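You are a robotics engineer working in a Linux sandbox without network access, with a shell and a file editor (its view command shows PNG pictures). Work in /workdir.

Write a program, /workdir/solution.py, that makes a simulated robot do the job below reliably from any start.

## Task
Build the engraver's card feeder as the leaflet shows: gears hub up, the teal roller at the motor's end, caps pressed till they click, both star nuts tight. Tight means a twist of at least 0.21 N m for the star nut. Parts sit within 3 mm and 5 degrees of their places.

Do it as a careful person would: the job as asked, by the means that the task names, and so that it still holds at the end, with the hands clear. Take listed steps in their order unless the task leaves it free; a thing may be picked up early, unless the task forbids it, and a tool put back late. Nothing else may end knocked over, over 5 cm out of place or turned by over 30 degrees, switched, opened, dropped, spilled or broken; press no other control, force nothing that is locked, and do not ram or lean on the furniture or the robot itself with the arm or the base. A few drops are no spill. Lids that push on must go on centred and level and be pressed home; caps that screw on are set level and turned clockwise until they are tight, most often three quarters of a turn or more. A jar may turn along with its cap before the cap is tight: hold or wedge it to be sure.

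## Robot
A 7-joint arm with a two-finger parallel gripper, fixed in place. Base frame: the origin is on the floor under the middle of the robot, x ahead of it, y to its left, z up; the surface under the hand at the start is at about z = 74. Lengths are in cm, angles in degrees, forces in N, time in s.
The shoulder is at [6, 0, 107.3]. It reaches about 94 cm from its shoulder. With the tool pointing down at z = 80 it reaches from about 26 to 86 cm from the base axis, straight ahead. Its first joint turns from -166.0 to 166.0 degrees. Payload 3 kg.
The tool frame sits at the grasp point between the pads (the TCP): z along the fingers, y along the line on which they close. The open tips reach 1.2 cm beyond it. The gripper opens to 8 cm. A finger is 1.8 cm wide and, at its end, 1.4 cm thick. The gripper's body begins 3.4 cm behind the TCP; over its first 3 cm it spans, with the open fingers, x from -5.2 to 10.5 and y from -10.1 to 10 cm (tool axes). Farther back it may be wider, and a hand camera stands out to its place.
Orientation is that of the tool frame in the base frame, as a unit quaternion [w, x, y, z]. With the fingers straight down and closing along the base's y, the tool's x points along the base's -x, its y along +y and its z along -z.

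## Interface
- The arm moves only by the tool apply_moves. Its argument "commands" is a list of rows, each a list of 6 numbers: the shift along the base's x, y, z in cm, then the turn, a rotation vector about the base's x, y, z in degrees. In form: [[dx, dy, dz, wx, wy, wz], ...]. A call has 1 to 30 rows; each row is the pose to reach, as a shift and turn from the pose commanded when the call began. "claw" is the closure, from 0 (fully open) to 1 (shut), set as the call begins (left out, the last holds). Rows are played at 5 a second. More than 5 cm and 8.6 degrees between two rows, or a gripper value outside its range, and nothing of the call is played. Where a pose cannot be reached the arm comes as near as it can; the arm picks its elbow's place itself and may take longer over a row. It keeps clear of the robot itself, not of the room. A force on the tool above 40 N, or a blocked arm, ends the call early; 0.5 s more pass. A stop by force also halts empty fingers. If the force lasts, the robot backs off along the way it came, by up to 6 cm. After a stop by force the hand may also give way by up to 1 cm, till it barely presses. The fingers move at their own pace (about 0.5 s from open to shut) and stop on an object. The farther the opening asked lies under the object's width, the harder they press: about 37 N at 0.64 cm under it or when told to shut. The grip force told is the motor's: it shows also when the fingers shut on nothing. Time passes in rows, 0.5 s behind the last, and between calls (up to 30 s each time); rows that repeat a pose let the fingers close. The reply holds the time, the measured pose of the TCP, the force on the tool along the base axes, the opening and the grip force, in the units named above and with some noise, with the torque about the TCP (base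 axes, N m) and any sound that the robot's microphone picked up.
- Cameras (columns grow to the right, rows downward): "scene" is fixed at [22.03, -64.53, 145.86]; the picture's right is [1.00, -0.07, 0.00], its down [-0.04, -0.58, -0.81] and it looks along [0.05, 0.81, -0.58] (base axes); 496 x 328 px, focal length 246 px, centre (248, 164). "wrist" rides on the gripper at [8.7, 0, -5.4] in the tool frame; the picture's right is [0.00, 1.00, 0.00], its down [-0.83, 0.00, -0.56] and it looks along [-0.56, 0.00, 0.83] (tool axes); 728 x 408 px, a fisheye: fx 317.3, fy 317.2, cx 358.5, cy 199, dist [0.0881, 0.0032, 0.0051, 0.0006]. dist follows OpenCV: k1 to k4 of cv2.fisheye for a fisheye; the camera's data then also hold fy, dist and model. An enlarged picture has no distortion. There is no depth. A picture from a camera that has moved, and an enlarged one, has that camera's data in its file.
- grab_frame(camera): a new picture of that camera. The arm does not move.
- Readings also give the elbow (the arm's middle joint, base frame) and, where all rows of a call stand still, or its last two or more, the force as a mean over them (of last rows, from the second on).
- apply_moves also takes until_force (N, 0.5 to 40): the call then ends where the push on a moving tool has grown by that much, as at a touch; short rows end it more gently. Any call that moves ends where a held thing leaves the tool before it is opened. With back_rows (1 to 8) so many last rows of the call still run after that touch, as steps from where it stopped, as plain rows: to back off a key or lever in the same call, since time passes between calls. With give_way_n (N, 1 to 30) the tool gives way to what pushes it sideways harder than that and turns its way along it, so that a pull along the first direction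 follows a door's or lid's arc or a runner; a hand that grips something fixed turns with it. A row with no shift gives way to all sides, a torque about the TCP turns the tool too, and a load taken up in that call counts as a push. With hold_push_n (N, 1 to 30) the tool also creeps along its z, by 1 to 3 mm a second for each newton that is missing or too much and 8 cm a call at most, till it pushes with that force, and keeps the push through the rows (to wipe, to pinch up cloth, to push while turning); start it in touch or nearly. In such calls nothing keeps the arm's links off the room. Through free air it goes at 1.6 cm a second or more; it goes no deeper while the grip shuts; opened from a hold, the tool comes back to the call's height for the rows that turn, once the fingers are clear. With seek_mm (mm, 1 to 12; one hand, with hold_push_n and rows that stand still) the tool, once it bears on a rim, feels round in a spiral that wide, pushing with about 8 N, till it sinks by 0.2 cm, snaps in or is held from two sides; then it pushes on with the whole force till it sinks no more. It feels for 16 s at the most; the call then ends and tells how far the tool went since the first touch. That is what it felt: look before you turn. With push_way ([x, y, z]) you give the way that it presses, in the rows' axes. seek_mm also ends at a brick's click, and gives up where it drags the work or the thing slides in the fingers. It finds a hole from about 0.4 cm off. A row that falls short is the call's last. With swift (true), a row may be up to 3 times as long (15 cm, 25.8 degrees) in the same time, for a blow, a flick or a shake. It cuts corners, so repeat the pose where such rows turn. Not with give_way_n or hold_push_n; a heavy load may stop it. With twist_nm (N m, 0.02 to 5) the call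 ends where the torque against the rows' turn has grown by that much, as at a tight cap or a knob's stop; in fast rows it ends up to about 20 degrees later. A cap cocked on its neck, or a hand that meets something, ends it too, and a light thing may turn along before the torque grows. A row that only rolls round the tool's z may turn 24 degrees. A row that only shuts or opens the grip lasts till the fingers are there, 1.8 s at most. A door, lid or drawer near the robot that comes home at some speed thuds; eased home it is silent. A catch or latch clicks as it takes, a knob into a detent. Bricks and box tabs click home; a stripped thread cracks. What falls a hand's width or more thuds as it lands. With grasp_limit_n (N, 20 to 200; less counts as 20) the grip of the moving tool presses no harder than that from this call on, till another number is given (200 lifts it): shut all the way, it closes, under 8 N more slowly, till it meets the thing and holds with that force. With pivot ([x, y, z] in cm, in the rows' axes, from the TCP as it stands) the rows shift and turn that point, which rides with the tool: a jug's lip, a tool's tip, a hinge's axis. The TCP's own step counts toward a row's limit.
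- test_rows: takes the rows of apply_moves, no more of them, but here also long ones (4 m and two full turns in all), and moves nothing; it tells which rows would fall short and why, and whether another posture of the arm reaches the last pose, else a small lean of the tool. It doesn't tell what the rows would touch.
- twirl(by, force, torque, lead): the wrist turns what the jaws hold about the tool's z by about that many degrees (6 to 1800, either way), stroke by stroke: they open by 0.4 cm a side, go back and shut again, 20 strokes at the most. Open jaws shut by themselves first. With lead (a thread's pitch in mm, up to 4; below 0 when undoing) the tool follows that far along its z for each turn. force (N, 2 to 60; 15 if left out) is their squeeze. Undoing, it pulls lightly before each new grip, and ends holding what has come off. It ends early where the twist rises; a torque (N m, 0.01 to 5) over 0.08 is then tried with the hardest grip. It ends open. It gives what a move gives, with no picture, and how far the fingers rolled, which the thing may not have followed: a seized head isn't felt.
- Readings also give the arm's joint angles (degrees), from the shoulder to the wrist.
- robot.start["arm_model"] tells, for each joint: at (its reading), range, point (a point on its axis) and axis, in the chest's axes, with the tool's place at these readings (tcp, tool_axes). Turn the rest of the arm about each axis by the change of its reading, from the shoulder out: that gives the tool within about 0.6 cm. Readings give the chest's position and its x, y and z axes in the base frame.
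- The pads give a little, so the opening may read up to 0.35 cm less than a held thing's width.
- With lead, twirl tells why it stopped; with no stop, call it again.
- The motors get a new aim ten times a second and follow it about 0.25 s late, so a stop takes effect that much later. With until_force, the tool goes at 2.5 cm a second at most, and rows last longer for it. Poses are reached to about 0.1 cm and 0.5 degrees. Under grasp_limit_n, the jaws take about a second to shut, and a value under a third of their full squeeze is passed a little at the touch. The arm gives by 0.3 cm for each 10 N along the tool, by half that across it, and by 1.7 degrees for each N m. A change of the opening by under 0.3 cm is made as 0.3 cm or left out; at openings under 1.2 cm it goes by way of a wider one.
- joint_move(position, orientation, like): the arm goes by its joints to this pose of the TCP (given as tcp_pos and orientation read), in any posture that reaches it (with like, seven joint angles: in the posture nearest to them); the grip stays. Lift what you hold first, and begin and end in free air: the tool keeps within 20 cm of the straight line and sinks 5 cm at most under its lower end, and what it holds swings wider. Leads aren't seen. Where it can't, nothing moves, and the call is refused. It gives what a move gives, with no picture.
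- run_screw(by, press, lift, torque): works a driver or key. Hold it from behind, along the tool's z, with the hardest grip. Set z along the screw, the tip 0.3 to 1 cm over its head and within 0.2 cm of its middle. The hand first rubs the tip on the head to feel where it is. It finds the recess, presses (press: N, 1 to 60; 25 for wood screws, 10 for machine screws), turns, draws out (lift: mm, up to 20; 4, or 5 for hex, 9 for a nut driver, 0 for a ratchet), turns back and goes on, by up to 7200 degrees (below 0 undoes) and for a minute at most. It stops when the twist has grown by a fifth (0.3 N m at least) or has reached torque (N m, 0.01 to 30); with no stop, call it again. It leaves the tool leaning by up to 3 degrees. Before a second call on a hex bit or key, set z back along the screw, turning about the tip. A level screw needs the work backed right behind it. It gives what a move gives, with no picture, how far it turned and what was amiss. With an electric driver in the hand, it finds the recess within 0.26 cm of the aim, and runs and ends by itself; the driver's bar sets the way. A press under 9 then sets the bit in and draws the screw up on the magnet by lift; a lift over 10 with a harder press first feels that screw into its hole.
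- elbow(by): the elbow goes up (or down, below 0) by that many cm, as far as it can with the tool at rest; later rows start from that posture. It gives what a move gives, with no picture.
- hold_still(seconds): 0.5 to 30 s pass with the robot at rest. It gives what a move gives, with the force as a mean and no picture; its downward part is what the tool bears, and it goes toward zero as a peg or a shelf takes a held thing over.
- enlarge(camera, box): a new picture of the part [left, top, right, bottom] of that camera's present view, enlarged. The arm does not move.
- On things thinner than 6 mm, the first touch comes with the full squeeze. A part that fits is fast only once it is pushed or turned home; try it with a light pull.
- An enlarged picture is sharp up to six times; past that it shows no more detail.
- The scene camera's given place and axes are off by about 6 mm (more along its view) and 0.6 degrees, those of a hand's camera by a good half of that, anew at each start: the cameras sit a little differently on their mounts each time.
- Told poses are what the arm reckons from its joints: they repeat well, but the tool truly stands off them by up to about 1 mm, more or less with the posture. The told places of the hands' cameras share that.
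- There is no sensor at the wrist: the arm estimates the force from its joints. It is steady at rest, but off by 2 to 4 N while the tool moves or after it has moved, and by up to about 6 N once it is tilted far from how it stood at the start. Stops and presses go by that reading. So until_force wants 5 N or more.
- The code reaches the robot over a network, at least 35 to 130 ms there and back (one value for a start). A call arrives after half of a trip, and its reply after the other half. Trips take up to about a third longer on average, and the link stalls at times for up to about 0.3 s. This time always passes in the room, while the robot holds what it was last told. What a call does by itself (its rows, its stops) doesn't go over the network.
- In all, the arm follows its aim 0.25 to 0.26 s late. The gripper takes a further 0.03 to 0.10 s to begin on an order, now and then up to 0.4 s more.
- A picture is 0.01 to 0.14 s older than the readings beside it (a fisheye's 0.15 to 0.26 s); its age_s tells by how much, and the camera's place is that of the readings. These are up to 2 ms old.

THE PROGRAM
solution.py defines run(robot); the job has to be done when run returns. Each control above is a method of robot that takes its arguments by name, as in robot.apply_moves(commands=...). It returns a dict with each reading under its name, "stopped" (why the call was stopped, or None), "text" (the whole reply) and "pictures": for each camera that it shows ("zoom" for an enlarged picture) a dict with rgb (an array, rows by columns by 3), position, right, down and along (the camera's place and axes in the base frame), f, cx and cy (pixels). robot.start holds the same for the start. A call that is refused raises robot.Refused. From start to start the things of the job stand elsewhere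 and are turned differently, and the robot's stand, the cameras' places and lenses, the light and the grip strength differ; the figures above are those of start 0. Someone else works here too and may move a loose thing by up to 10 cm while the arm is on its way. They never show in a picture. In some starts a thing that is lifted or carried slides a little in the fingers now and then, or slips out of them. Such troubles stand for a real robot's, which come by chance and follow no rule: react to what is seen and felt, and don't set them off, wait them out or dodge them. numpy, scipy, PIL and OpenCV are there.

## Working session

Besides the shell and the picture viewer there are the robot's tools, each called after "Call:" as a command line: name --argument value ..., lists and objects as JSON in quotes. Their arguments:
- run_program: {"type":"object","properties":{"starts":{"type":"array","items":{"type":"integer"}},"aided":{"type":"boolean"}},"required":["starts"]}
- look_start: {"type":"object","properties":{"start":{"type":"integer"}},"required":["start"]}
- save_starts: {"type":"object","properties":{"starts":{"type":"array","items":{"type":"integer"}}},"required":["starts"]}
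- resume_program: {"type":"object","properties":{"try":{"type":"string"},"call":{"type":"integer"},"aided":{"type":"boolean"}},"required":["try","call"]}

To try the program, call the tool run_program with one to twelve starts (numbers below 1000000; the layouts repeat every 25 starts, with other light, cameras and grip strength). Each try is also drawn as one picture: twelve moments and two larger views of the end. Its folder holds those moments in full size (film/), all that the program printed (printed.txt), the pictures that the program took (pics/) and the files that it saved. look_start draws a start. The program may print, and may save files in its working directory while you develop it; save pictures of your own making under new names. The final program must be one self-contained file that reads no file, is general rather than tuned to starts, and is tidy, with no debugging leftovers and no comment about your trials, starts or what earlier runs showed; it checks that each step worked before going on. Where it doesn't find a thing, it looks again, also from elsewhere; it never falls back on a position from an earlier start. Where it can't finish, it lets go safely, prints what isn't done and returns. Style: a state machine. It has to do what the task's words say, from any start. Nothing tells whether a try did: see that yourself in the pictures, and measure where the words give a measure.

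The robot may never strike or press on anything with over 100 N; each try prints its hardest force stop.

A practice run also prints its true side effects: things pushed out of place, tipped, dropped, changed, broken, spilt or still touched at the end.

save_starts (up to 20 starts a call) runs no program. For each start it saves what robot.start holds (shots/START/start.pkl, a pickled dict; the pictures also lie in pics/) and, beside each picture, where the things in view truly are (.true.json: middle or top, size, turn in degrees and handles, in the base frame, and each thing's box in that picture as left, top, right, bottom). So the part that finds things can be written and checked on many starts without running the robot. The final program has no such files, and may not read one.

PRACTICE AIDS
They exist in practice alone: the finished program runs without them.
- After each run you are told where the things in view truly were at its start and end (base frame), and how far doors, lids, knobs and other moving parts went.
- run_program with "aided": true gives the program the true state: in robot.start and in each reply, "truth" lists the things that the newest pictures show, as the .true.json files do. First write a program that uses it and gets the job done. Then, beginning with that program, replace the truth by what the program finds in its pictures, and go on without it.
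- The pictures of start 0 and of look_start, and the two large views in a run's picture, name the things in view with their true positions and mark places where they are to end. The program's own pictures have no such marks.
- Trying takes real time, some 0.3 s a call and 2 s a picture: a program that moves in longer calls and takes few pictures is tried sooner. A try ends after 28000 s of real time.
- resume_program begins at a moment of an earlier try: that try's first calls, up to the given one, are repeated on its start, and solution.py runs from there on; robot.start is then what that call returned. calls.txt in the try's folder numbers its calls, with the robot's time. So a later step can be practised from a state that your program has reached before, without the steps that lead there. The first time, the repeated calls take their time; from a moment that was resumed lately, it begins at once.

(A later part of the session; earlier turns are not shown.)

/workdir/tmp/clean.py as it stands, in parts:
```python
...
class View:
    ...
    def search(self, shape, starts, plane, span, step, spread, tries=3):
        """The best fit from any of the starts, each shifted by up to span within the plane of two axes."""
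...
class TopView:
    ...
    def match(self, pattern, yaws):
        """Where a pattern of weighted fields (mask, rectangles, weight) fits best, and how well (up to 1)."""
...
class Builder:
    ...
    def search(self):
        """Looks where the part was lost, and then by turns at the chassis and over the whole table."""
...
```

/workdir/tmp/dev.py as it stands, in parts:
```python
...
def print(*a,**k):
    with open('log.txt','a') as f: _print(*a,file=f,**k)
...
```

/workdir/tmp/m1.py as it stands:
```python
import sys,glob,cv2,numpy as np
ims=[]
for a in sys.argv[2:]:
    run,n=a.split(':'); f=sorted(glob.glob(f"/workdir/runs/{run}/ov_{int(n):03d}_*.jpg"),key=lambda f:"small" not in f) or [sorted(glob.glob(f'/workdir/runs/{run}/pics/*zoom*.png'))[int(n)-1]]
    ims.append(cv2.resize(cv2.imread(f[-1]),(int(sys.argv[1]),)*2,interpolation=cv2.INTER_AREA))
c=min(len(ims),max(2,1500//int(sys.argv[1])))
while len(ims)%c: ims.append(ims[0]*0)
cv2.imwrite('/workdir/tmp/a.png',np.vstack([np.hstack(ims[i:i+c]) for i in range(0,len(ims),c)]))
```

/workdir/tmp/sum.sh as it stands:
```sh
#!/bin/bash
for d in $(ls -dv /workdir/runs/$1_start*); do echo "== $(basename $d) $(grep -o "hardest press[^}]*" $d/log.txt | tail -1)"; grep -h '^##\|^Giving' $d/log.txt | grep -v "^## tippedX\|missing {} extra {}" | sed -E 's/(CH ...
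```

Call:
run_program --starts '[164,175,176,177,178,179,180,181,182,183,184,185]'

```text
start 164: the program ran to its end; ended at 1215 s after 594 calls; force stops 0; side effects: none; picture: runs/043_start164/film.png
truly, at the start (base frame, cm): feeder chassis middle [29.1, 43.3, 78.1], turned 13.0 degrees; feeder deck middle [5.2, 71.2, 75.7], turned -38.0 degrees; bearing bar middle [10.0, 77.4, 75.8], turned -38.0 degrees; drive gear middle [15.3, 53.8, 74.6], turned 14.0 degrees; drive roller middle [38.2, 23.1, 75.1], turned 38.0 degrees; cleaning roller middle [44.5, 35.6, 75.1], turned -21.0 degrees; drive gear middle [0.4, 60.1, 74.6], turned -6.0 degrees; drive roller middle [40.1, 28.2, 75.1], turned -17.0 degrees; pinch roller middle [57.3, 32.3, 75.1], turned 85.0 degrees; drive gear middle [-7.1, 61.3, 74.6], turned -136.0 degrees; drive roller middle [51.1, 27.0, 75.1], turned -116.0 degrees; pinch roller middle [45.6, 39.9, 75.1], turned 118.0 degrees; idler gear middle [9.2, 50.0, 74.6], turned 113.0 degrees; spacer sleeve middle [41.4, 54.0, 75.2], turned -170.0 degrees; idler gear middle [6.3, 55.0, 74.6], turned -34.0 degrees; spacer sleeve middle [70.4, 30.4, 75.2], turned 5.0 degrees
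truly, at the end (base frame, cm): feeder chassis middle [29.1, 43.4, 78.1], turned 15.0 degrees; feeder deck middle [29.6, 41.5, 77.2], turned 15.0 degrees; bearing bar middle [29.2, 42.7, 80.3], turned -165.0 degrees; drive roller middle [29.2, 42.8, 78.6], turned 68.0 degrees; cleaning roller middle [24.5, 38.8, 78.6], turned 4.0 degrees; drive roller middle [23.8, 41.3, 78.6], turned 48.0 degrees; pinch roller middle [35.3, 41.6, 78.6], turned 120.0 degrees; drive roller middle [34.6, 44.2, 78.6], turned -122.0 degrees; pinch roller middle [29.9, 40.2, 78.6], turned 97.0 degrees; shaft cap middle [24.5, 38.8, 80.5], turned -28.0 degrees; shaft cap middle [29.9, 40.2, 80.5], turned -9.0 degrees; shaft cap middle [35.3, 41.6, 80.5], turned -28.0 degrees; star nut middle [20.5, 40.4, 81.5], turned -34.0 degrees; star nut middle [38.0, 45.0, 81.5], turned -110.0 degrees; leaflet middle [43.6, 72.4, 87.3], turned -33.0 degrees

start 175: the program ran to its end; ended at 1065 s after 534 calls; force stops 0; side effects: none; picture: runs/043_start175/film.png
truly, at the start (base frame, cm): feeder chassis middle [42.4, 33.8, 78.1], turned -138.0 degrees; feeder deck middle [31.2, 64.5, 75.7], turned -65.0 degrees; bearing bar middle [38.3, 67.7, 75.8], turned -65.0 degrees; drive gear middle [44.6, 52.1, 74.6], turned -22.0 degrees; drive roller middle [52.3, 18.3, 75.1], turned -48.0 degrees; cleaning roller middle [60.2, 31.0, 75.1], turned 82.0 degrees; drive gear middle [22.3, 43.0, 74.6], turned -126.0 degrees; drive roller middle [53.1, 11.5, 75.1], turned -105.0 degrees; pinch roller middle [67.6, 5.8, 75.1], turned -162.0 degrees; drive gear middle [26.6, 52.5, 74.6], turned -73.0 degrees; drive roller middle [58.8, 5.7, 75.1], turned -170.0 degrees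; pinch roller middle [51.3, 26.0, 75.1], turned -92.0 degrees; idler gear middle [34.5, 49.6, 74.6], turned -56.0 degrees; spacer sleeve middle [63.6, 8.4, 75.2], turned -153.0 degrees; idler gear middle [13.0, 59.2, 74.6], turned -153.0 degrees; spacer sleeve middle [65.0, 25.9, 75.2], turned 89.0 degrees
truly, at the end (base frame, cm): feeder chassis middle [42.4, 33.8, 78.1], turned -138.0 degrees; feeder deck middle [41.0, 35.2, 77.2], turned -138.0 degrees; bearing bar middle [41.8, 34.3, 80.3], turned -138.0 degrees; drive roller middle [46.1, 38.0, 78.6], turned -15.0 degrees; cleaning roller middle [44.3, 40.0, 78.6], turned 144.0 degrees; drive roller middle [41.9, 34.3, 78.6], turned -62.0 degrees; pinch roller middle [36.0, 32.4, 78.6], turned -74.0 degrees; drive roller middle [37.8, 30.5, 78.6], turned -128.0 degrees; pinch roller middle [40.2, 36.2, 78.6], turned -44.0 degrees; spacer sleeve middle [35.2, 28.2, 78.7], turned -92.0 degrees; shaft cap middle [44.3, 40.0, 80.5], turned 94.0 degrees; shaft cap middle [40.1, 36.2, 80.5], turned 2.0 degrees; shaft cap middle [36.0, 32.4, 80.5], turned 20.0 degrees; star nut middle [48.5, 40.3, 81.5], turned 0.0 degrees; star nut middle [35.2, 28.2, 81.5], turned -64.0 degrees; deck rest middle [33.8, 65.7, 74.7], turned -65.0 degrees

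start 176: the program ran to its end; ended at 1182 s after 596 calls; force stops 0; side effects: none; picture: runs/043_start176/film.png
truly, at the start (base frame, cm): feeder chassis middle [47.6, 40.1, 78.1], turned -155.0 degrees; feeder deck middle [33.0, 63.7, 75.7], turned -41.0 degrees; bearing bar middle [38.1, 69.5, 75.8], turned -41.0 degrees; drive gear middle [23.8, 40.7, 74.6], turned -58.0 degrees; drive roller middle [45.5, 18.3, 75.1], turned -111.0 degrees; cleaning roller middle [55.5, 21.1, 75.1], turned -62.0 degrees; drive gear middle [32.0, 47.1, 74.6], turned -17.0 degrees; drive roller middle [50.9, 23.2, 75.1], turned -42.0 degrees; pinch roller middle [64.1, 24.9, 75.1], turned 87.0 degrees; drive gear middle [24.2, 59.2, 74.6], turned -43.0 degrees; drive roller middle [71.1, 16.7, 75.1], turned -117.0 degrees; pinch roller middle [60.2, 28.1, 75.1], turned 136.0 degrees; idler gear middle [20.8, 45.3, 74.6], turned -90.0 degrees; spacer sleeve middle [63.4, 36.6, 75.2], turned -118.0 degrees; idler gear middle [9.6, 54.6, 74.6], turned 42.0 degrees; spacer sleeve middle [66.4, 40.0, 75.2], turned 27.0 degrees
truly, at the end (base frame, cm): feeder chassis middle [47.5, 40.0, 78.1], turned -155.0 degrees; feeder deck middle [46.7, 41.7, 77.2], turned -155.0 degrees; bearing bar middle [47.2, 40.6, 80.3], turned -155.0 degrees; drive roller middle [47.3, 40.6, 78.6], turned -96.0 degrees; cleaning roller middle [51.2, 45.4, 78.6], turned -12.0 degrees; drive roller middle [52.3, 43.0, 78.6], turned -76.0 degrees; pinch roller middle [41.1, 40.6, 78.6], turned 142.0 degrees; drive roller middle [42.2, 38.2, 78.6], turned -168.0 degrees; pinch roller middle [46.2, 43.0, 78.6], turned 162.0 degrees; spacer sleeve middle [39.1, 36.8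, 78.7], turned 27.0 degrees; shaft cap middle [51.2, 45.4, 80.5], turned 176.0 degrees; shaft cap middle [46.1, 43.0, 80.5], turned -174.0 degrees; shaft cap middle [41.1, 40.6, 80.5], turned 118.0 degrees; star nut middle [55.4, 44.5, 81.5], turned -63.0 degrees; star nut middle [39.1, 36.8, 81.5], turned 66.0 degrees; deck rest middle [34.8, 65.8, 74.7], turned -41.0 degrees

start 177: the program ran to its end; ended at 1171 s after 589 calls; force stops 0; side effects: none; picture: runs/043_start177/film.png
truly, at the start (base frame, cm): feeder chassis middle [50.0, 26.4, 78.1], turned 16.0 degrees; feeder deck middle [44.2, 51.5, 75.7], turned -53.0 degrees; bearing bar middle [50.5, 56.2, 75.8], turned -53.0 degrees; drive gear middle [33.8, 33.8, 74.6], turned 54.0 degrees; drive roller middle [60.1, -1.0, 75.1], turned -147.0 degrees; cleaning roller middle [64.0, 2.1, 75.1], turned -105.0 degrees; drive gear middle [40.9, 38.3, 74.6], turned -45.0 degrees; drive roller middle [76.4, 13.7, 75.1], turned -103.0 degrees; pinch roller middle [79.1, -6.3, 75.1], turned 51.0 degrees; drive gear middle [36.5, 63.4, 74.6], turned 153.0 degrees; drive roller middle [62.0, -8.3, 75.1], turned -165.0 degrees; pinch roller middle [54.6, 13.1, 75.1], turned -77.0 degrees; idler gear middle [25.4, 37.9, 74.6], turned 124.0 degrees; spacer sleeve middle [67.6, -6.2, 75.2], turned -116.0 degrees; idler gear middle [25.9, 47.6, 74.6], turned 118.0 degrees; spacer sleeve middle [69.4, -18.5, 75.2], turned 61.0 degrees
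truly, at the end (base frame, cm): feeder chassis middle [49.9, 26.4, 78.1], turned 16.0 degrees; feeder deck middle [50.4, 24.5, 77.2], turned 16.0 degrees; bearing bar middle [50.1, 25.8, 80.3], turned -164.0 degrees; drive roller middle [44.7, 24.3, 78.6], turned -41.0 degrees; cleaning roller middle [45.4, 21.7, 78.6], turned -53.0 degrees; drive gear middle [44.7, 24.2, 76.0], turned 6.0 degrees; drive roller middle [50.1, 25.8, 78.6], turned -82.0 degrees; pinch roller middle [56.2, 24.8, 78.6], turned 117.0 degrees; drive roller middle [55.5, 27.3, 78.6], turned -141.0 degrees; pinch roller middle [50.8, 23.3, 78.6], turned -26.0 degrees; spacer sleeve middle [58.8, 28.2, 78.7], turned 82.0 degrees; shaft cap middle [45.4, 21.7, 80.5], turned 108.0 degrees; shaft cap middle [50.8, 23.2, 80.5], turned 138.0 degrees; shaft cap middle [56.2, 24.8, 80.5], turned 178.0 degrees; star nut middle [41.4, 23.3, 81.5], turned -72.0 degrees; star nut middle [58.7, 28.2, 81.5], turned -12.0 degrees

start 178: the program ran to its end; ended at 1148 s after 540 calls; force stops 0; side effects: none; picture: runs/043_start178/film.png
truly, at the start (base frame, cm): feeder chassis middle [48.4, 39.1, 78.1], turned 168.0 degrees; feeder deck middle [33.2, 65.2, 75.7], turned -41.0 degrees; bearing bar middle [38.3, 71.1, 75.8], turned -41.0 degrees; drive gear middle [32.9, 50.7, 74.6], turned -29.0 degrees; drive roller middle [42.9, 15.6, 75.1], turned 150.0 degrees; cleaning roller middle [69.1, 23.0, 75.1], turned -74.0 degrees; drive gear middle [26.1, 47.1, 74.6], turned -43.0 degrees; drive roller middle [62.6, 13.0, 75.1], turned -137.0 degrees; pinch roller middle [56.9, 7.5, 75.1], turned -128.0 degrees; drive gear middle [15.0, 63.3, 74.6], turned 8.0 degrees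; drive roller middle [64.7, 5.5, 75.1], turned -39.0 degrees; pinch roller middle [57.6, 24.5, 75.1], turned -49.0 degrees; idler gear middle [28.3, 55.4, 74.6], turned 61.0 degrees; spacer sleeve middle [30.8, 35.5, 75.2], turned 53.0 degrees; idler gear middle [20.1, 45.1, 74.6], turned 178.0 degrees; spacer sleeve middle [71.2, 8.0, 75.2], turned 176.0 degrees
truly, at the end (base frame, cm): feeder chassis middle [48.3, 39.0, 78.1], turned 168.0 degrees; feeder deck middle [48.7, 40.9, 77.2], turned 168.0 degrees; bearing bar middle [48.4, 39.6, 80.3], turned -12.0 degrees; drive roller middle [53.9, 38.4, 78.6], turned -152.0 degrees; cleaning roller middle [54.5, 41.0, 78.6], turned -56.0 degrees; drive gear middle [48.4, 39.7, 76.0], turned -50.0 degrees; drive roller middle [48.5, 39.6, 78.6], turned -104.0 degrees; pinch roller middle [43.5, 43.3, 78.6], turned -94.0 degrees; drive gear middle [43.0, 40.8, 76.0], turned 6.0 degrees; drive roller middle [43.0, 40.8, 78.6], turned 29.0 degrees; pinch roller middle [49.0, 42.2, 78.6], turned -25.0 degrees; idler gear middle [45.7, 40.2, 76.0], turned 57.0 degrees; spacer sleeve middle [39.7, 41.6, 78.7], turned -91.0 degrees; shaft cap middle [54.5, 41.0, 80.5], turned 24.0 degrees; shaft cap middle [43.5, 43.4, 80.5], turned -162.0 degrees; shaft cap middle [49.0, 42.2, 80.5], turned -96.0 degrees

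start 179: the program ran to its end; ended at 1105 s after 535 calls; force stops 0; side effects: none; picture: runs/043_start179/film.png
truly, at the start (base frame, cm): feeder chassis middle [45.2, 42.8, 78.1], turned 31.0 degrees; feeder deck middle [37.3, 66.3, 75.7], turned -55.0 degrees; bearing bar middle [43.7, 70.8, 75.8], turned -55.0 degrees; drive gear middle [35.1, 49.6, 74.6], turned -64.0 degrees; drive roller middle [46.3, 27.2, 75.1], turned 27.0 degrees; cleaning roller middle [62.3, 31.6, 75.1], turned -119.0 degrees; drive gear middle [24.1, 57.9, 74.6], turned 115.0 degrees; drive roller middle [47.9, 12.6, 75.1], turned 179.0 degrees; pinch roller middle [65.4, 9.1, 75.1], turned -65.0 degrees; drive gear middle [27.6, 80.8, 74.6], turned 95.0 degrees; drive roller middle [58.2, 8.3, 75.1], turned -158.0 degrees; pinch roller middle [52.6, 28.7, 75.1], turned -68.0 degrees; idler gear middle [30.9, 56.2, 74.6], turned -1.0 degrees; spacer sleeve middle [54.8, 32.6, 75.2], turned 76.0 degrees; idler gear middle [21.3, 69.6, 74.6], turned -33.0 degrees; spacer sleeve middle [72.6, 26.3, 75.2], turned -127.0 degrees
truly, at the end (base frame, cm): feeder chassis middle [45.2, 42.8, 78.1], turned 31.0 degrees; feeder deck middle [46.2, 41.1, 77.2], turned 31.0 degrees; bearing bar middle [45.5, 42.2, 80.3], turned 31.0 degrees; drive gear middle [40.7, 39.3, 76.0], turned 17.0 degrees; drive roller middle [40.7, 39.4, 78.6], turned 108.0 degrees; cleaning roller middle [42.1, 37.1, 78.6], turned -113.0 degrees; drive gear middle [45.5, 42.2, 76.0], turned 91.0 degrees; drive roller middle [45.5, 42.2, 78.6], turned -155.0 degrees; pinch roller middle [51.7, 42.9, 78.6], turned 0.0 degrees; drive roller middle [50.3, 45.1, 78.6], turned -127.0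 degrees; pinch roller middle [46.9, 40.0, 78.6], turned -22.0 degrees; spacer sleeve middle [53.3, 46.9, 78.7], turned -132.0 degrees; shaft cap middle [46.9, 40.0, 80.5], turned -59.0 degrees; shaft cap middle [42.1, 37.1, 80.5], turned -142.0 degrees; shaft cap middle [51.7, 42.8, 80.5], turned 137.0 degrees; star nut middle [37.8, 37.6, 81.5], turned -51.0 degrees

start 180: the program ran to its end; ended at 1180 s after 592 calls; force stops 0; side effects: none; picture: runs/043_start180/film.png
truly, at the start (base frame, cm): feeder chassis middle [46.9, 34.0, 78.1], turned -144.0 degrees; feeder deck middle [32.3, 64.6, 75.7], turned -42.0 degrees; bearing bar middle [37.5, 70.4, 75.8], turned -42.0 degrees; drive gear middle [33.1, 44.7, 74.6], turned 1.0 degrees; drive roller middle [62.2, 21.2, 75.1], turned -156.0 degrees; cleaning roller middle [65.3, 34.1, 75.1], turned 129.0 degrees; drive gear middle [29.6, 37.5, 74.6], turned 142.0 degrees; drive roller middle [61.1, 5.9, 75.1], turned 86.0 degrees; pinch roller middle [69.6, 8.1, 75.1], turned -73.0 degrees; drive gear middle [28.4, 57.3, 74.6], turned -42.0 degrees; drive roller middle [78.1, 11.7, 75.1], turned -35.0 degrees; pinch roller middle [57.7, 26.8, 75.1], turned -116.0 degrees; idler gear middle [23.6, 59.2, 74.6], turned -81.0 degrees; spacer sleeve middle [77.8, 28.5, 75.2], turned -133.0 degrees; idler gear middle [19.3, 62.6, 74.6], turned 144.0 degrees; spacer sleeve middle [60.2, 31.0, 75.2], turned 28.0 degrees
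truly, at the end (base frame, cm): feeder chassis middle [46.7, 34.0, 78.1], turned -144.0 degrees; feeder deck middle [45.6, 35.5, 77.2], turned -144.0 degrees; bearing bar middle [46.4, 34.5, 80.3], turned -144.0 degrees; drive roller middle [50.9, 37.8, 78.6], turned -135.0 degrees; cleaning roller middle [49.3, 39.9, 78.6], turned 174.0 degrees; drive roller middle [46.4, 34.5, 78.6], turned 122.0 degrees; pinch roller middle [40.3, 33.4, 78.6], turned -6.0 degrees; drive roller middle [41.8, 31.2, 78.6], turned 2.0 degrees; pinch roller middle [44.8, 36.6, 78.6], turned -65.0 degrees; spacer sleeve middle [39.0, 29.2, 78.7], turned 175.0 degrees; shaft cap middle [49.3, 39.9, 80.5], turned -88.0 degrees; shaft cap middle [44.8, 36.6, 80.5], turned -136.0 degrees; shaft cap middle [40.3, 33.4, 80.5], turned -85.0 degrees; star nut middle [53.6, 39.8, 81.5], turned -61.0 degrees; star nut middle [39.0, 29.3, 81.5], turned 118.0 degrees; deck rest middle [34.2, 66.7, 74.7], turned -42.0 degrees

start 181: the program ran to its end; ended at 1087 s after 539 calls; force stops 0; side effects: none; picture: runs/043_start181/film.png
truly, at the start (base frame, cm): feeder chassis middle [36.4, 33.9, 78.1], turned 179.0 degrees; feeder deck middle [25.8, 63.7, 75.7], turned -41.0 degrees; bearing bar middle [30.9, 69.6, 75.8], turned -41.0 degrees; drive gear middle [24.0, 44.2, 74.6], turned -142.0 degrees; drive roller middle [58.6, 18.5, 75.1], turned 74.0 degrees; cleaning roller middle [64.0, 28.0, 75.1], turned 19.0 degrees; drive gear middle [21.5, 55.7, 74.6], turned -42.0 degrees; drive roller middle [58.1, 29.1, 75.1], turned -34.0 degrees; pinch roller middle [66.6, 35.5, 75.1], turned 40.0 degrees; drive gear middle [12.4, 73.0, 74.6], turned -67.0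 degrees; drive roller middle [49.8, 21.3, 75.1], turned -86.0 degrees; pinch roller middle [53.8, 24.7, 75.1], turned -38.0 degrees; idler gear middle [15.2, 44.5, 74.6], turned 117.0 degrees; spacer sleeve middle [56.1, 42.5, 75.2], turned -161.0 degrees; idler gear middle [14.8, 59.0, 74.6], turned -17.0 degrees; spacer sleeve middle [73.3, 14.0, 75.2], turned -5.0 degrees
truly, at the end (base frame, cm): feeder chassis middle [36.3, 33.8, 78.1], turned 179.0 degrees; feeder deck middle [36.4, 35.8, 77.2], turned 179.0 degrees; bearing bar middle [36.3, 34.5, 80.3], turned -1.0 degrees; drive roller middle [30.8, 34.6, 78.6], turned 143.0 degrees; cleaning roller middle [42.0, 36.9, 78.6], turned 47.0 degrees; drive gear middle [36.3, 34.5, 76.0], turned -39.0 degrees; drive roller middle [36.4, 34.5, 78.6], turned -16.0 degrees; pinch roller middle [30.8, 37.2, 78.6], turned 63.0 degrees; drive gear middle [30.8, 34.6, 76.0], turned -58.0 degrees; drive roller middle [41.9, 34.4, 78.6], turned -18.0 degrees; pinch roller middle [36.4, 37.1, 78.6], turned -14.0 degrees; spacer sleeve middle [27.3, 34.8, 78.7], turned 84.0 degrees; shaft cap middle [42.0, 37.0, 80.5], turned 49.0 degrees; shaft cap middle [36.4, 37.1, 80.5], turned 99.0 degrees; shaft cap middle [30.8, 37.3, 80.5], turned 62.0 degrees; star nut middle [45.4, 34.3, 81.5], turned -124.0 degrees

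start 182: the program ran to its end; ended at 1276 s after 558 calls; force stops 0; side effects: none; picture: runs/043_start182/film.png
truly, at the start (base frame, cm): feeder chassis middle [53.8, 26.2, 78.1], turned 50.0 degrees; feeder deck middle [41.3, 51.2, 75.7], turned -59.0 degrees; bearing bar middle [47.9, 55.3, 75.8], turned -59.0 degrees; drive gear middle [47.9, 38.8, 74.6], turned 164.0 degrees; drive roller middle [43.3, 13.8, 75.1], turned -145.0 degrees; cleaning roller middle [60.7, 4.8, 75.1], turned -67.0 degrees; drive gear middle [31.0, 31.1, 74.6], turned -134.0 degrees; drive roller middle [43.3, 5.0, 75.1], turned -91.0 degrees; pinch roller middle [63.3, -3.5, 75.1], turned -26.0 degrees; drive gear middle [21.3, 57.6, 74.6], turned -5.0 degrees; drive roller middle [55.4, -0.4, 75.1], turned 77.0 degrees; pinch roller middle [59.1, 11.8, 75.1], turned -180.0 degrees; idler gear middle [37.6, 33.5, 74.6], turned 160.0 degrees; spacer sleeve middle [49.2, 6.8, 75.2], turned -31.0 degrees; idler gear middle [19.1, 43.9, 74.6], turned -122.0 degrees; spacer sleeve middle [36.4, 17.7, 75.2], turned 42.0 degrees
truly, at the end (base frame, cm): feeder chassis middle [53.8, 26.3, 78.1], turned 50.0 degrees; feeder deck middle [55.3, 25.0, 77.2], turned 50.0 degrees; bearing bar middle [54.2, 25.8, 80.3], turned -130.0 degrees; drive gear middle [50.7, 21.6, 76.0], turned -43.0 degrees; drive roller middle [50.7, 21.6, 78.6], turned 156.0 degrees; cleaning roller middle [52.7, 19.9, 78.6], turned 28.0 degrees; drive gear middle [54.3, 25.8, 76.0], turned -124.0 degrees; drive roller middle [54.3, 25.8, 78.6], turned -37.0 degrees; pinch roller middle [59.9, 28.4, 78.6], turned 73.0 degrees; drive gear middle [57.9, 30.1, 76.0], turned -25.0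 degrees; drive roller middle [57.9, 30.1, 78.6], turned 137.0 degrees; pinch roller middle [56.3, 24.2, 78.6], turned -111.0 degrees; spacer sleeve middle [60.1, 32.7, 78.7], turned -10.0 degrees; spacer sleeve middle [48.5, 18.9, 78.7], turned 45.0 degrees; shaft cap middle [52.7, 19.9, 80.5], turned 162.0 degrees; shaft cap middle [59.9, 28.4, 80.5], turned -94.0 degrees

start 183: the program ran to its end; ended at 1198 s after 568 calls; force stops 0; side effects: none; picture: runs/043_start183/film.png
truly, at the start (base frame, cm): feeder chassis middle [46.7, 53.3, 78.1], turned -132.0 degrees; feeder deck middle [28.2, 73.8, 75.7], turned -41.0 degrees; bearing bar middle [33.4, 79.6, 75.8], turned -41.0 degrees; drive gear middle [43.7, 67.2, 74.6], turned -98.0 degrees; drive roller middle [45.8, 31.1, 75.1], turned 120.0 degrees; cleaning roller middle [62.9, 31.8, 75.1], turned 130.0 degrees; drive gear middle [27.1, 46.4, 74.6], turned 122.0 degrees; drive roller middle [65.7, 25.6, 75.1], turned -48.0 degrees; pinch roller middle [73.2, 36.7, 75.1], turned -31.0 degrees; drive gear middle [22.5, 56.5, 74.6], turned -144.0 degrees; drive roller middle [60.4, 27.6, 75.1], turned -134.0 degrees; pinch roller middle [54.3, 45.8, 75.1], turned 157.0 degrees; idler gear middle [29.6, 60.5, 74.6], turned 72.0 degrees; spacer sleeve middle [32.2, 42.3, 75.2], turned -48.0 degrees; idler gear middle [13.0, 56.0, 74.6], turned -86.0 degrees; spacer sleeve middle [57.3, 49.5, 75.2], turned 42.0 degrees
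truly, at the end (base frame, cm): feeder chassis middle [46.6, 53.3, 78.1], turned -132.0 degrees; feeder deck middle [45.1, 54.6, 77.2], turned -132.0 degrees; bearing bar middle [46.1, 53.8, 80.3], turned -132.0 degrees; drive roller middle [49.9, 57.9, 78.6], turned 140.0 degrees; cleaning roller middle [48.0, 59.7, 78.6], turned -162.0 degrees; drive roller middle [42.4, 49.6, 78.6], turned -10.0 degrees; pinch roller middle [40.5, 51.3, 78.6], turned 27.0 degrees; drive roller middle [46.2, 53.8, 78.6], turned -146.0 degrees; pinch roller middle [44.2, 55.5, 78.6], turned -171.0 degrees; spacer sleeve middle [40.1, 47.1, 78.7], turned -66.0 degrees; shaft cap middle [47.9, 59.7, 80.5], turned 158.0 degrees; shaft cap middle [44.2, 55.5, 80.5], turned -24.0 degrees; shaft cap middle [40.4, 51.4, 80.5], turned 162.0 degrees; star nut middle [52.1, 60.5, 81.5], turned -107.0 degrees; star nut middle [40.1, 47.1, 81.5], turned 130.0 degrees; leaflet middle [67.1, 67.9, 87.3], turned -34.0 degrees

start 184: the program ran to its end; ended at 1099 s after 538 calls; force stops 0; side effects: none; picture: runs/043_start184/film.png
truly, at the start (base frame, cm): feeder chassis middle [62.1, 4.4, 78.1], turned -178.0 degrees; feeder deck middle [56.3, 42.8, 75.7], turned -87.0 degrees; bearing bar middle [64.0, 43.3, 75.8], turned -87.0 degrees; drive gear middle [56.3, 15.4, 74.6], turned 91.0 degrees; drive roller middle [39.8, 4.0, 75.1], turned -162.0 degrees; cleaning roller middle [66.2, -5.6, 75.1], turned -177.0 degrees; drive gear middle [44.9, 20.8, 74.6], turned 160.0 degrees; drive roller middle [48.0, -6.4, 75.1], turned -35.0 degrees; pinch roller middle [42.4, -10.6, 75.1], turned 153.0 degrees; drive gear middle [46.9, 37.4, 74.6], turned -132.0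 degrees; drive roller middle [49.8, -13.1, 75.1], turned -20.0 degrees; pinch roller middle [44.8, -0.2, 75.1], turned -91.0 degrees; idler gear middle [38.7, 24.4, 74.6], turned 13.0 degrees; spacer sleeve middle [52.2, -23.6, 75.2], turned 157.0 degrees; idler gear middle [36.9, 31.4, 74.6], turned 123.0 degrees; spacer sleeve middle [43.6, 11.6, 75.2], turned -141.0 degrees
truly, at the end (base frame, cm): feeder chassis middle [62.1, 4.4, 78.1], turned -178.0 degrees; feeder deck middle [62.1, 6.4, 77.2], turned -178.0 degrees; bearing bar middle [62.1, 5.1, 80.3], turned -178.0 degrees; drive roller middle [56.5, 4.9, 78.6], turned -160.0 degrees; cleaning roller middle [67.6, 7.9, 78.6], turned -161.0 degrees; drive roller middle [67.6, 5.2, 78.6], turned -18.0 degrees; pinch roller middle [56.4, 7.5, 78.6], turned -141.0 degrees; drive roller middle [62.1, 5.1, 78.6], turned 11.0 degrees; pinch roller middle [62.0, 7.7, 78.6], turned -44.0 degrees; spacer sleeve middle [53.1, 4.8, 78.7], turned 174.0 degrees; shaft cap middle [62.0, 7.7, 80.5], turned 111.0 degrees; shaft cap middle [67.6, 7.9, 80.5], turned -36.0 degrees; shaft cap middle [56.4, 7.5, 80.5], turned 68.0 degrees; star nut middle [53.1, 4.8, 81.5], turned 84.0 degrees; star nut middle [71.0, 5.4, 81.5], turned -97.0 degrees; leaflet middle [84.8, 14.0, 87.3], turned -81.0 degrees

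start 185: the program ran to its end; ended at 1116 s after 564 calls; force stops 0; side effects: none; picture: runs/043_start185/film.png
truly, at the start (base frame, cm): feeder chassis middle [43.3, 41.8, 78.1], turned 92.0 degrees; feeder deck middle [30.3, 65.2, 75.7], turned -42.0 degrees; bearing bar middle [35.5, 71.1, 75.8], turned -42.0 degrees; drive gear middle [30.7, 52.2, 74.6], turned 0.0 degrees; drive roller middle [61.8, 27.0, 75.1], turned -83.0 degrees; cleaning roller middle [65.0, 41.3, 75.1], turned -25.0 degrees; drive gear middle [22.9, 55.1, 74.6], turned -2.0 degrees; drive roller middle [67.3, 21.9, 75.1], turned 129.0 degrees; pinch roller middle [81.8, 37.1, 75.1], turned -41.0 degrees; drive gear middle [16.3, 71.2, 74.6], turned 172.0 degrees; drive roller middle [57.2, 17.7, 75.1], turned -60.0 degrees; pinch roller middle [63.3, 34.7, 75.1], turned 71.0 degrees; idler gear middle [26.3, 43.4, 74.6], turned -128.0 degrees; spacer sleeve middle [49.5, 63.0, 75.2], turned -137.0 degrees; idler gear middle [16.9, 57.5, 74.6], turned 165.0 degrees; spacer sleeve middle [76.8, 27.1, 75.2], turned -74.0 degrees
truly, at the end (base frame, cm): feeder chassis middle [43.2, 41.8, 78.1], turned 92.0 degrees; feeder deck middle [45.2, 41.9, 77.2], turned 92.0 degrees; bearing bar middle [43.9, 41.8, 80.3], turned -88.0 degrees; drive gear middle [44.1, 36.2, 76.0], turned -59.0 degrees; drive roller middle [44.1, 36.2, 78.6], turned -112.0 degrees; cleaning roller middle [46.7, 36.3, 78.6], turned -98.0 degrees; drive gear middle [43.9, 41.8, 76.0], turned -70.0 degrees; drive roller middle [43.7, 47.4, 78.6], turned -150.0 degrees; pinch roller middle [46.4, 47.5, 78.6], turned 132.0 degrees; drive gear middle [43.8, 47.4, 76.0], turned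 -166.0 degrees; drive roller middle [43.9, 41.8, 78.6], turned -79.0 degrees; pinch roller middle [46.5, 41.9, 78.6], turned 8.0 degrees; spacer sleeve middle [44.2, 32.9, 78.7], turned -123.0 degrees; spacer sleeve middle [43.6, 50.8, 78.7], turned -42.0 degrees; shaft cap middle [46.5, 41.9, 80.5], turned -105.0 degrees; shaft cap middle [46.7, 36.3, 80.5], turned 110.0 degrees
```

```bash
cd /workdir; tmp/sum.sh 043; grep -c "is built" runs/043_*/log.txt | tr '\n' ' '; grep -h "left the tool" runs/043_*/log.txt | cut -c1-150; grep -h "joint" runs/043_start164/log.txt | cut -c1-260
```

```text
== 043_start164 
3 drive gear c149: CHO LOC GRA LOC LOC GRA CAR ALI CAR ALI THR REL CHE SEARCH@126 fit
20 star nut c593: take SET_DOWN@536 take ALI THR SCR CHE TIG CHE TIG CHE
END done 20 calls 594 real 4137 grip 29.9 CHO
== 043_start175 
END done 20 calls 534 real 3763 grip 24.7 CHO
== 043_start176 
7 drive roller c193: fit PRE CHE
9 drive roller c262: take SEARCH@221 take SET_DOWN@232 fit
17 cap c458: take SEARCH@426 fit PRE CHE
20 star nut c595: take SET_DOWN@538 take ALI THR SCR CHE TIG CHE TIG CHE
END done 20 calls 596 real 4075 grip 31.9 CHO
== 043_start177 
5 idler gear c145: take ALI CAR ALI THR REL CHE
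14 red roller c331: CHO LOC LOC GRA CAR ALI THR REL CHE
17 cap c436: take SET_DOWN@397 fit PRE CHE
19 star nut c524: take SET_DOWN@465 take ALI THR SCR CHE TIG CHE TIG CHE
20 star nut c588: take SET_DOWN@531 take ALI THR SCR CHE TIG CHE TIG CHE
END done 20 calls 589 real 3914 grip 29.2 CHO
== 043_start178 
END done 20 calls 540 real 4069 grip 35.7 CHO
== 043_start179 
END done 20 calls 535 real 3892 grip 32.8 CHO
== 043_start180 
survey missing {} extra {'drive gear': 1} leaflet 0.99 low [('drive gear', 0.76)]
5 idler gear c168: take SEARCH@132 take SEARCH@144 fit
17 cap c450: take SEARCH@418 fit PRE CHE
20 star nut c591: take SET_DOWN@531 take ALI THR SCR CHE TIG CHE TIG CHE
END done 20 calls 592 real 4053 grip 27.7 CHO
== 043_start181 
END done 20 calls 539 real 3881 grip 31.1 CHO
== 043_start182 
1 drive gear c87: take SEARCH@52 CHO LOC GRA DRA SEARCH@63 fit
END done 20 calls 558 real 4286 grip 41.6 CHO
== 043_start183 
7 drive roller c200: CHO LOC GRA LOC LOC GRA CAR ALI THR REL CHE
18 bearing bar c465: take SET_DOWN@435 fit
END done 20 calls 568 real 4110 grip 27.7 CHO
== 043_start184 
7 drive roller c191: fit PRE CHE
END done 20 calls 538 real 3896 grip 31.7 CHO
== 043_start185 
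5 idler gear c151: CHO LOC GRA LOC LOC GRA CAR ALI THR REL CHE
14 red roller c338: take ALI CAR ALI THR REL CHE
20 star nut c563: take SET_DOWN@504 take ALI THR SCR CHE TIG CHE TIG CHE
END done 20 calls 564 real 4052 grip 33.8 CHO
runs/043_start164/log.txt:1 runs/043_start175/log.txt:1 runs/043_start176/log.txt:1 runs/043_start177/log.txt:1 runs/043_start178/log.txt:1 runs/043_start179/log.txt:1 runs/043_start180/log.txt:1 runs/043_start181/log.txt:1 runs/043_start182/log.txt:1 runs/043_start183/log.txt:1 runs/043_start184/log.txt:1 runs/043_start185/log.txt:1   c221 t322 apply 18 {} -> [70.64, 17.17, 78.91] F[1.0, -2.3, -2.4] w0.0 g15.9 q3 -6 q7 -39 stopped in row 1: the held thing left the tool; the comman
  c426 t633 apply 22 {} -> [62.35, 38.17, 79.21] F[1.2, -1.9, -2.5] w0.0 g22.4 q3 14 q7 -42 stopped in row 12: the held thing left the tool; the comma
  c132 t200 apply 20 {} -> [28.06, 56.38, 78.41] F[0.6, 0.0, -0.3] w0.0 g21.2 q3 8 q7 -24 stopped in row 6: the held thing left the tool; the commande
  c144 t219 apply 17 {} -> [33.2, 51.74, 78.39] F[0.1, 0.2, -0.9] w0.0 g20.8 q3 6 q7 -20 stopped in row 6: the held thing left the tool; the commanded
  c418 t620 apply 22 {} -> [66.2, 28.83, 78.52] F[0.7, -0.5, 0.7] w0.0 g21.1 q3 -3 q7 -47 stopped in row 10: the held thing left the tool; the command
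  c52 t104 apply 13 {} -> [50.67, 23.94, 83.45] F[0.5, -1.3, -0.8] w0.0 g29.3 q3 -8 q7 11 stopped in row 12: the held thing left the tool; the command
  c21 t19 joint 0 {'position': [42.61, -9.81, 118.0], 'orientation': [0.0, 0.131, 0.991, 0.001], 'like': [-15.000554967205723, -40.6, 0.0, 133.4, 0.0, 87.19999999999999, 0.09205679680513867]} -> [42.56, -9.8, 117.97] F[-2.3, -1.0, -0.6] w8.0 g0.1 q3 5 q7 -3   
  c29 t35 joint 0 {'position': [24.15, 37.92, 118.03], 'orientation': [0.111, -0.53, 0.838, 0.07], 'like': [64.4223940087755, -42.2, 0.0, 138.6, 0.0, 83.6, -0.19698935434865916]} -> [24.15, 37.94, 118.01] F[-2.2, -1.2, -3.1] w8.0 g0.1 q3 17 q7 -11   
  c34 t42 joint 0 {'position': [24.61, 43.22, 108.03], 'orientation': [-0.085, -0.015, 0.996, 0.0], 'like': [66.70388348878267, -12.8, 0.0, 128.6, 0.0, 64.20000000000002, 65.42653403511709]} -> [24.61, 43.22, 108.08] F[-2.7, -1.6, -1.0] w8.0 g0.1 q3 -7 q7 59  
  c507 t933 joint 0 {'position': [20.59, 40.58, 108.07], 'orientation': [0.006, 0.713, -0.701, -0.008], 'like': [70.22462580976132, -22.7, 0.0, 138.6, 0.0, 64.1, -20.72547806311553]} -> [20.55, 40.58, 108.08] F[-3.2, 1.2, -0.2] w7.97 g0.1 q3 1 q7 -22   
```

```bash
cd /workdir && awk '/^CHOOSE drive gear at the far/{f=1} f{print; n++} n>62{exit}' runs/043_start164/log.txt | cut -c1-190
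```

```text
CHOOSE drive gear at the far end c83
LOCATE  c83
  c84 t139 apply 10 {'claw': 0.0} -> [-7.15, 61.37, 83.38] F[-0.2, -0.8, -0.1] w7.97 g0.1 q3 6 q7 -34   
   v26 small drive g 1.00
GRASP  c86
  c87 t142 apply 2 {'claw': np.float64(0.44)} -> [-7.13, 61.41, 78.4] F[-0.4, -1.3, -0.7] w4.47 g0.0 q3 5 q7 -34   
  c88 t144 apply 4 {'until_force': 12} -> [-7.12, 61.36, 75.44] F[-0.1, -0.9, 1.1] w4.47 g0.1 q3 4 q7 -34   
  c89 t145 apply 1 {'claw': 1.0} -> [-7.12, 61.35, 75.44] F[-0.1, -0.9, 1.0] w0.0 g19.8 q3 4 q7 -34   
  c90 t146 apply 1 {'claw': 0.44} -> [-7.12, 61.35, 75.44] F[-0.1, -1.0, 1.0] w4.46 g0.0 q3 4 q7 -34   
  c91 t146 apply 1 {} -> [-7.06, 61.27, 78.37] F[-2.2, -2.2, -1.3] w4.46 g0.1 q3 5 q7 -34   
LOCATE  c91
  c92 t149 apply 5 {'claw': 0.0} -> [-7.07, 61.36, 83.45] F[-0.5, 0.1, -1.4] w7.96 g0.0 q3 11 q7 -62   
   v27 small drive g 1.00
LOCATE  c94
  c95 t153 apply 5 {'claw': 0.0} -> [-1.1, 57.61, 83.41] F[-2.0, -2.7, -1.3] w7.96 g0.1 q3 6 q7 -40   
   v28 small drive g 0.89
GRASP  c97
  c98 t157 apply 2 {'claw': np.float64(0.44)} -> [-1.01, 57.55, 78.42] F[-1.2, 1.0, 0.1] w4.46 g0.0 q3 4 q7 -40   
  c99 t158 apply 4 {'until_force': 12} -> [-1.0, 57.55, 75.46] F[-2.8, -1.7, -1.2] w4.46 g0.0 q3 4 q7 -39   
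  c100 t160 apply 1 {'claw': 1.0} -> [-0.99, 57.55, 75.46] F[-3.0, -1.7, -1.2] w3.0 g29.5 q3 4 q7 -39   
  c101 t161 apply 2 {} -> [-1.0, 57.51, 78.4] F[-3.1, 1.3, -1.5] w3.0 g29.0 q3 5 q7 -39   
CARRY  c101
  c102 t166 apply 20 {} -> [34.72, 43.96, 84.37] F[-2.6, 0.3, 0.1] w3.0 g28.7 q3 -15 q7 -14   
ALIGN  c102
   v29 fit chassis 0.87 [29.15 43.33 73.99] yaw 13.2 lean 0.1 moved [ 0.029  0.015 -0.015][ 0.06  0.04 -0.  ]
   v30 held drive gear 0.91 [34.22 42.94 84.39] yaw 63.5 lean 29.4 local [ 1.127 -0.003 -0.037] exp [-0.009  0.     1.488]
CARRY  c105
  c106 t172 apply 13 {} -> [33.93, 44.6, 83.39] F[-2.7, -1.2, -3.4] w3.0 g28.8 q3 14 q7 -131   
ALIGN  c106
   v31 fit chassis 0.89 [29.00 43.38 74.03] yaw 13.3 lean 0.2 moved [-0.129  0.082  0.033][0.06 0.23 0.13]
   v32 held drive gear 0.88 [35.07 43.76 82.90] yaw 143.1 lean 0.3 local [ 1.469 -0.004 -0.255] exp [ 1.127 -0.003 -0.037]
THREAD  c109
  c110 t176 apply 3 {} -> [33.58, 44.92, 83.35] F[-2.4, -2.4, -0.2] w3.0 g28.9 q3 15 q7 -129   
  c111 t177 apply 1 {'until_force': 12} -> [33.58, 44.93, 81.86] F[-4.3, -1.8, -0.2] w3.0 g29.0 q3 15 q7 -130   
  c112 t179 apply 6 {'until_force': 8} -> [33.58, 44.93, 81.04] F[-2.6, -2.0, -2.5] w3.0 g28.4 q3 16 q7 -131   
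  c113 t180 apply 2 {'until_force': 8} -> [33.53, 44.95, 80.41] F[-1.7, -1.9, -0.8] w3.0 g28.9 q3 16 q7 -132   
RELEASE  c113
  c114 t181 apply 1 {'claw': 0.54} -> [33.53, 44.95, 80.4] F[-1.8, -1.9, -0.7] w3.7 g0.0 q3 16 q7 -132   
  c115 t182 apply 2 {} -> [33.51, 44.91, 84.98] F[-2.2, -1.8, -1.1] w3.7 g0.1 q3 16 q7 -127   
CHECK  c115
  c116 t183 apply 1 {'claw': 0.0} -> [33.5, 44.93, 84.98] F[-2.1, -2.0, -0.7] w7.97 g0.1 q3 16 q7 -128   
   v33 pin drive gear 0.32 [34.66 44.06 75.25] yaw 13.3 lean 1.4 moved [ 0.053  0.037 -0.057][-1.15 -1.13 -0.  ]
  c119 t186 apply 5 {'claw': 0.0} -> [34.67, 43.99, 87.28] F[-2.7, 0.9, -1.4] w7.97 g0.0 q3 -3 q7 -72   
   v34 fit chassis 0.91 [29.07 43.35 74.00] yaw 13.2 lean 0.2 moved [ 0.054 -0.049 -0.003][ 0.05  0.15 -0.1 ]
   v35 pin drive gear 0.26 [34.62 43.94 77.96] yaw 13.2 lean 4.1 moved [-0.068 -0.005  2.674][-4.14 -0.2  -0.  ]
  c123 t188 apply 1 {'claw': 0.0} -> [34.67, 43.98, 87.28] F[-2.3, 0.7, -0.3] w7.97 g0.0 q3 -3 q7 -72   
   v36 fit chassis 0.89 [29.06 43.34 73.99] yaw 13.2 lean 0.2 moved [-0.002 -0.003 -0.006][0.03 0.15 0.01]
   v37 pin drive gear 0.27 [34.67 43.98 78.03] yaw 13.3 lean 3.0 moved [-0.012  0.017  2.752][-2.99 -0.8   0.  ]
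SEARCH  c126
  c127 t192 apply 10 {'claw': 0.0} -> [31.28, 38.74, 98.33] F[-2.1, 0.2, -2.2] w7.97 g0.1 q3 -5 q7 0   
   v38 top drive gear 1.00 [33.19 45.50 75.16] yaw -0.0 lean 0.0
   v38 top drive gear 1.00 [33.19 45.50 75.16] yaw -0.0 lean 0.0
CHOOSE drive gear at the far end c129
LOCATE  c129
  c130 t228 apply 18 {'claw': 0.0} -> [33.14, 45.42, 84.93] F[-0.4, -1.1, -1.1] w7.97 g0.1 q3 -10 q7 -87   
   v39 small 
   v39 top drive gear 1.00 [33.14 45.47 75.25] yaw -0.0 lean 0.0
   v39 top drive gear 0.84 [33.19 45.48 76.33] yaw 180.0 lean 179.8
   v39 top drive gear 1.00 [33.13 45.47 75.25] yaw -0.0 lean 0.0
   v39 top drive gear 0.84 [33.19 45.48 76.34] yaw 180.0 lean 179.8
GRASP  c132
  c133 t260 apply 2 {'claw': np.float64(0.44)} -> [33.04, 45.5, 80.0] F[-0.3, -2.2, -1.0] w4.47 g0.1 q3 -13 q7 -79   
  c134 t262 apply 4 {'until_force': 12} -> [33.01, 45.49, 76.96] F[-0.6, -0.1, -2.6] w4.47 g0.0 q3 -17 q7 -75   
```

```bash
cd /workdir && python3 tmp/m1.py 370 043_start164:29 043_start164:30 043_start164:31 043_start164:32; python3 - <<'P'
import re,glob,numpy as np
# all in-hand slides seen in nominal dev runs
for f in sorted(glob.glob('runs/0[234]*_start*/log.txt')):
    if f[5:8] not in('027','033','037','043'): continue
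    L=open(f).read().split('\n')
    for i,l in enumerate(L):
        m=re.search(r'(v\d+) held (.*?) ([\d.]+) \[.*lean ([\d.]+) local \[(.*?)\] exp \[(.*?)\]',l)
        if m:
            a,b=(np.array(x.split(),float) for x in (m[5],m[6]))
            if np.linalg.norm(a-b)>.25 or float(m[3])<.6:
                nxt=[x.split()[0][:3] for x in L[i:i+60] if re.match('[A-Z]{4}',x)][:6]
                print(f[5:-8],m[1],m[2],m[3],'lean',m[4],a,'d',(a-b).round(2),' '.join(nxt))
P
```

```text
027_start53 v40 deck 0.95 lean 3.5 [2.733 0.022 1.175] d [-0.05  0.02  0.27] THR REL CHE CHO LOC GRA
033_start119 v40 deck 0.95 lean 4.8 [2.805 0.016 1.348] d [-0.04  0.02  0.38] THR REL CHE CHO LOC GRA
033_start119 v86 cap 0.50 lean 4.3 [ 0.843 -0.011  1.587] d [ 0.26 -0.01 -0.22] CAR ALI THR REL CHE PRE
033_start119 v95 bearing bar 0.48 lean 4.8 [-2.324 -0.006  1.569] d [ 0.46 -0.01 -0.04] CAR ALI SEA CHO LOC GRA
033_start119 v97 bearing bar 0.50 lean 0.3 [-2.961 -0.007  1.994] d [-0.18 -0.01  0.38] SEA CHO LOC GRA CAR ALI
033_start119 v101 bearing bar 0.39 lean 0.6 [ 2.611 -0.047  1.65 ] d [-0.18 -0.05  0.1 ] CAR ALI SEA CHO LOC GRA
033_start119 v103 bearing bar 0.40 lean 0.6 [ 2.377 -0.043  1.663] d [-0.42 -0.04  0.12] SEA CHO LOC GRA CAR ALI
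033_start124 v103 star nut 0.50 lean 0.3 [ 0.022 -0.006  1.767] d [ 0.01 -0.    0.04] CAR ALI THR SCR CHE TIG
037_start132 v44 deck 0.88 lean 4.0 [2.753 0.044 1.249] d [-0.03  0.05  0.33] THR REL CHE CHO LOC GRA
043_start164 v30 drive gear 0.91 lean 29.4 [ 1.127 -0.003 -0.037] d [ 1.14 -0.   -1.52] CAR ALI THR REL CHE SEA
043_start164 v32 drive gear 0.88 lean 0.3 [ 1.469 -0.004 -0.255] d [ 0.34 -0.   -0.22] THR REL CHE SEA CHO LOC
043_start177 v55 drive roller 0.93 lean 11.4 [-0.136 -0.093  2.865] d [-0.12 -0.09  0.86] THR REL CHE CHO LOC GRA
043_start185 v75 red roller 0.42 lean 8.3 [0.924 0.022 1.979] d [0.25 0.02 0.06] CAR ALI THR REL CHE CHO
```

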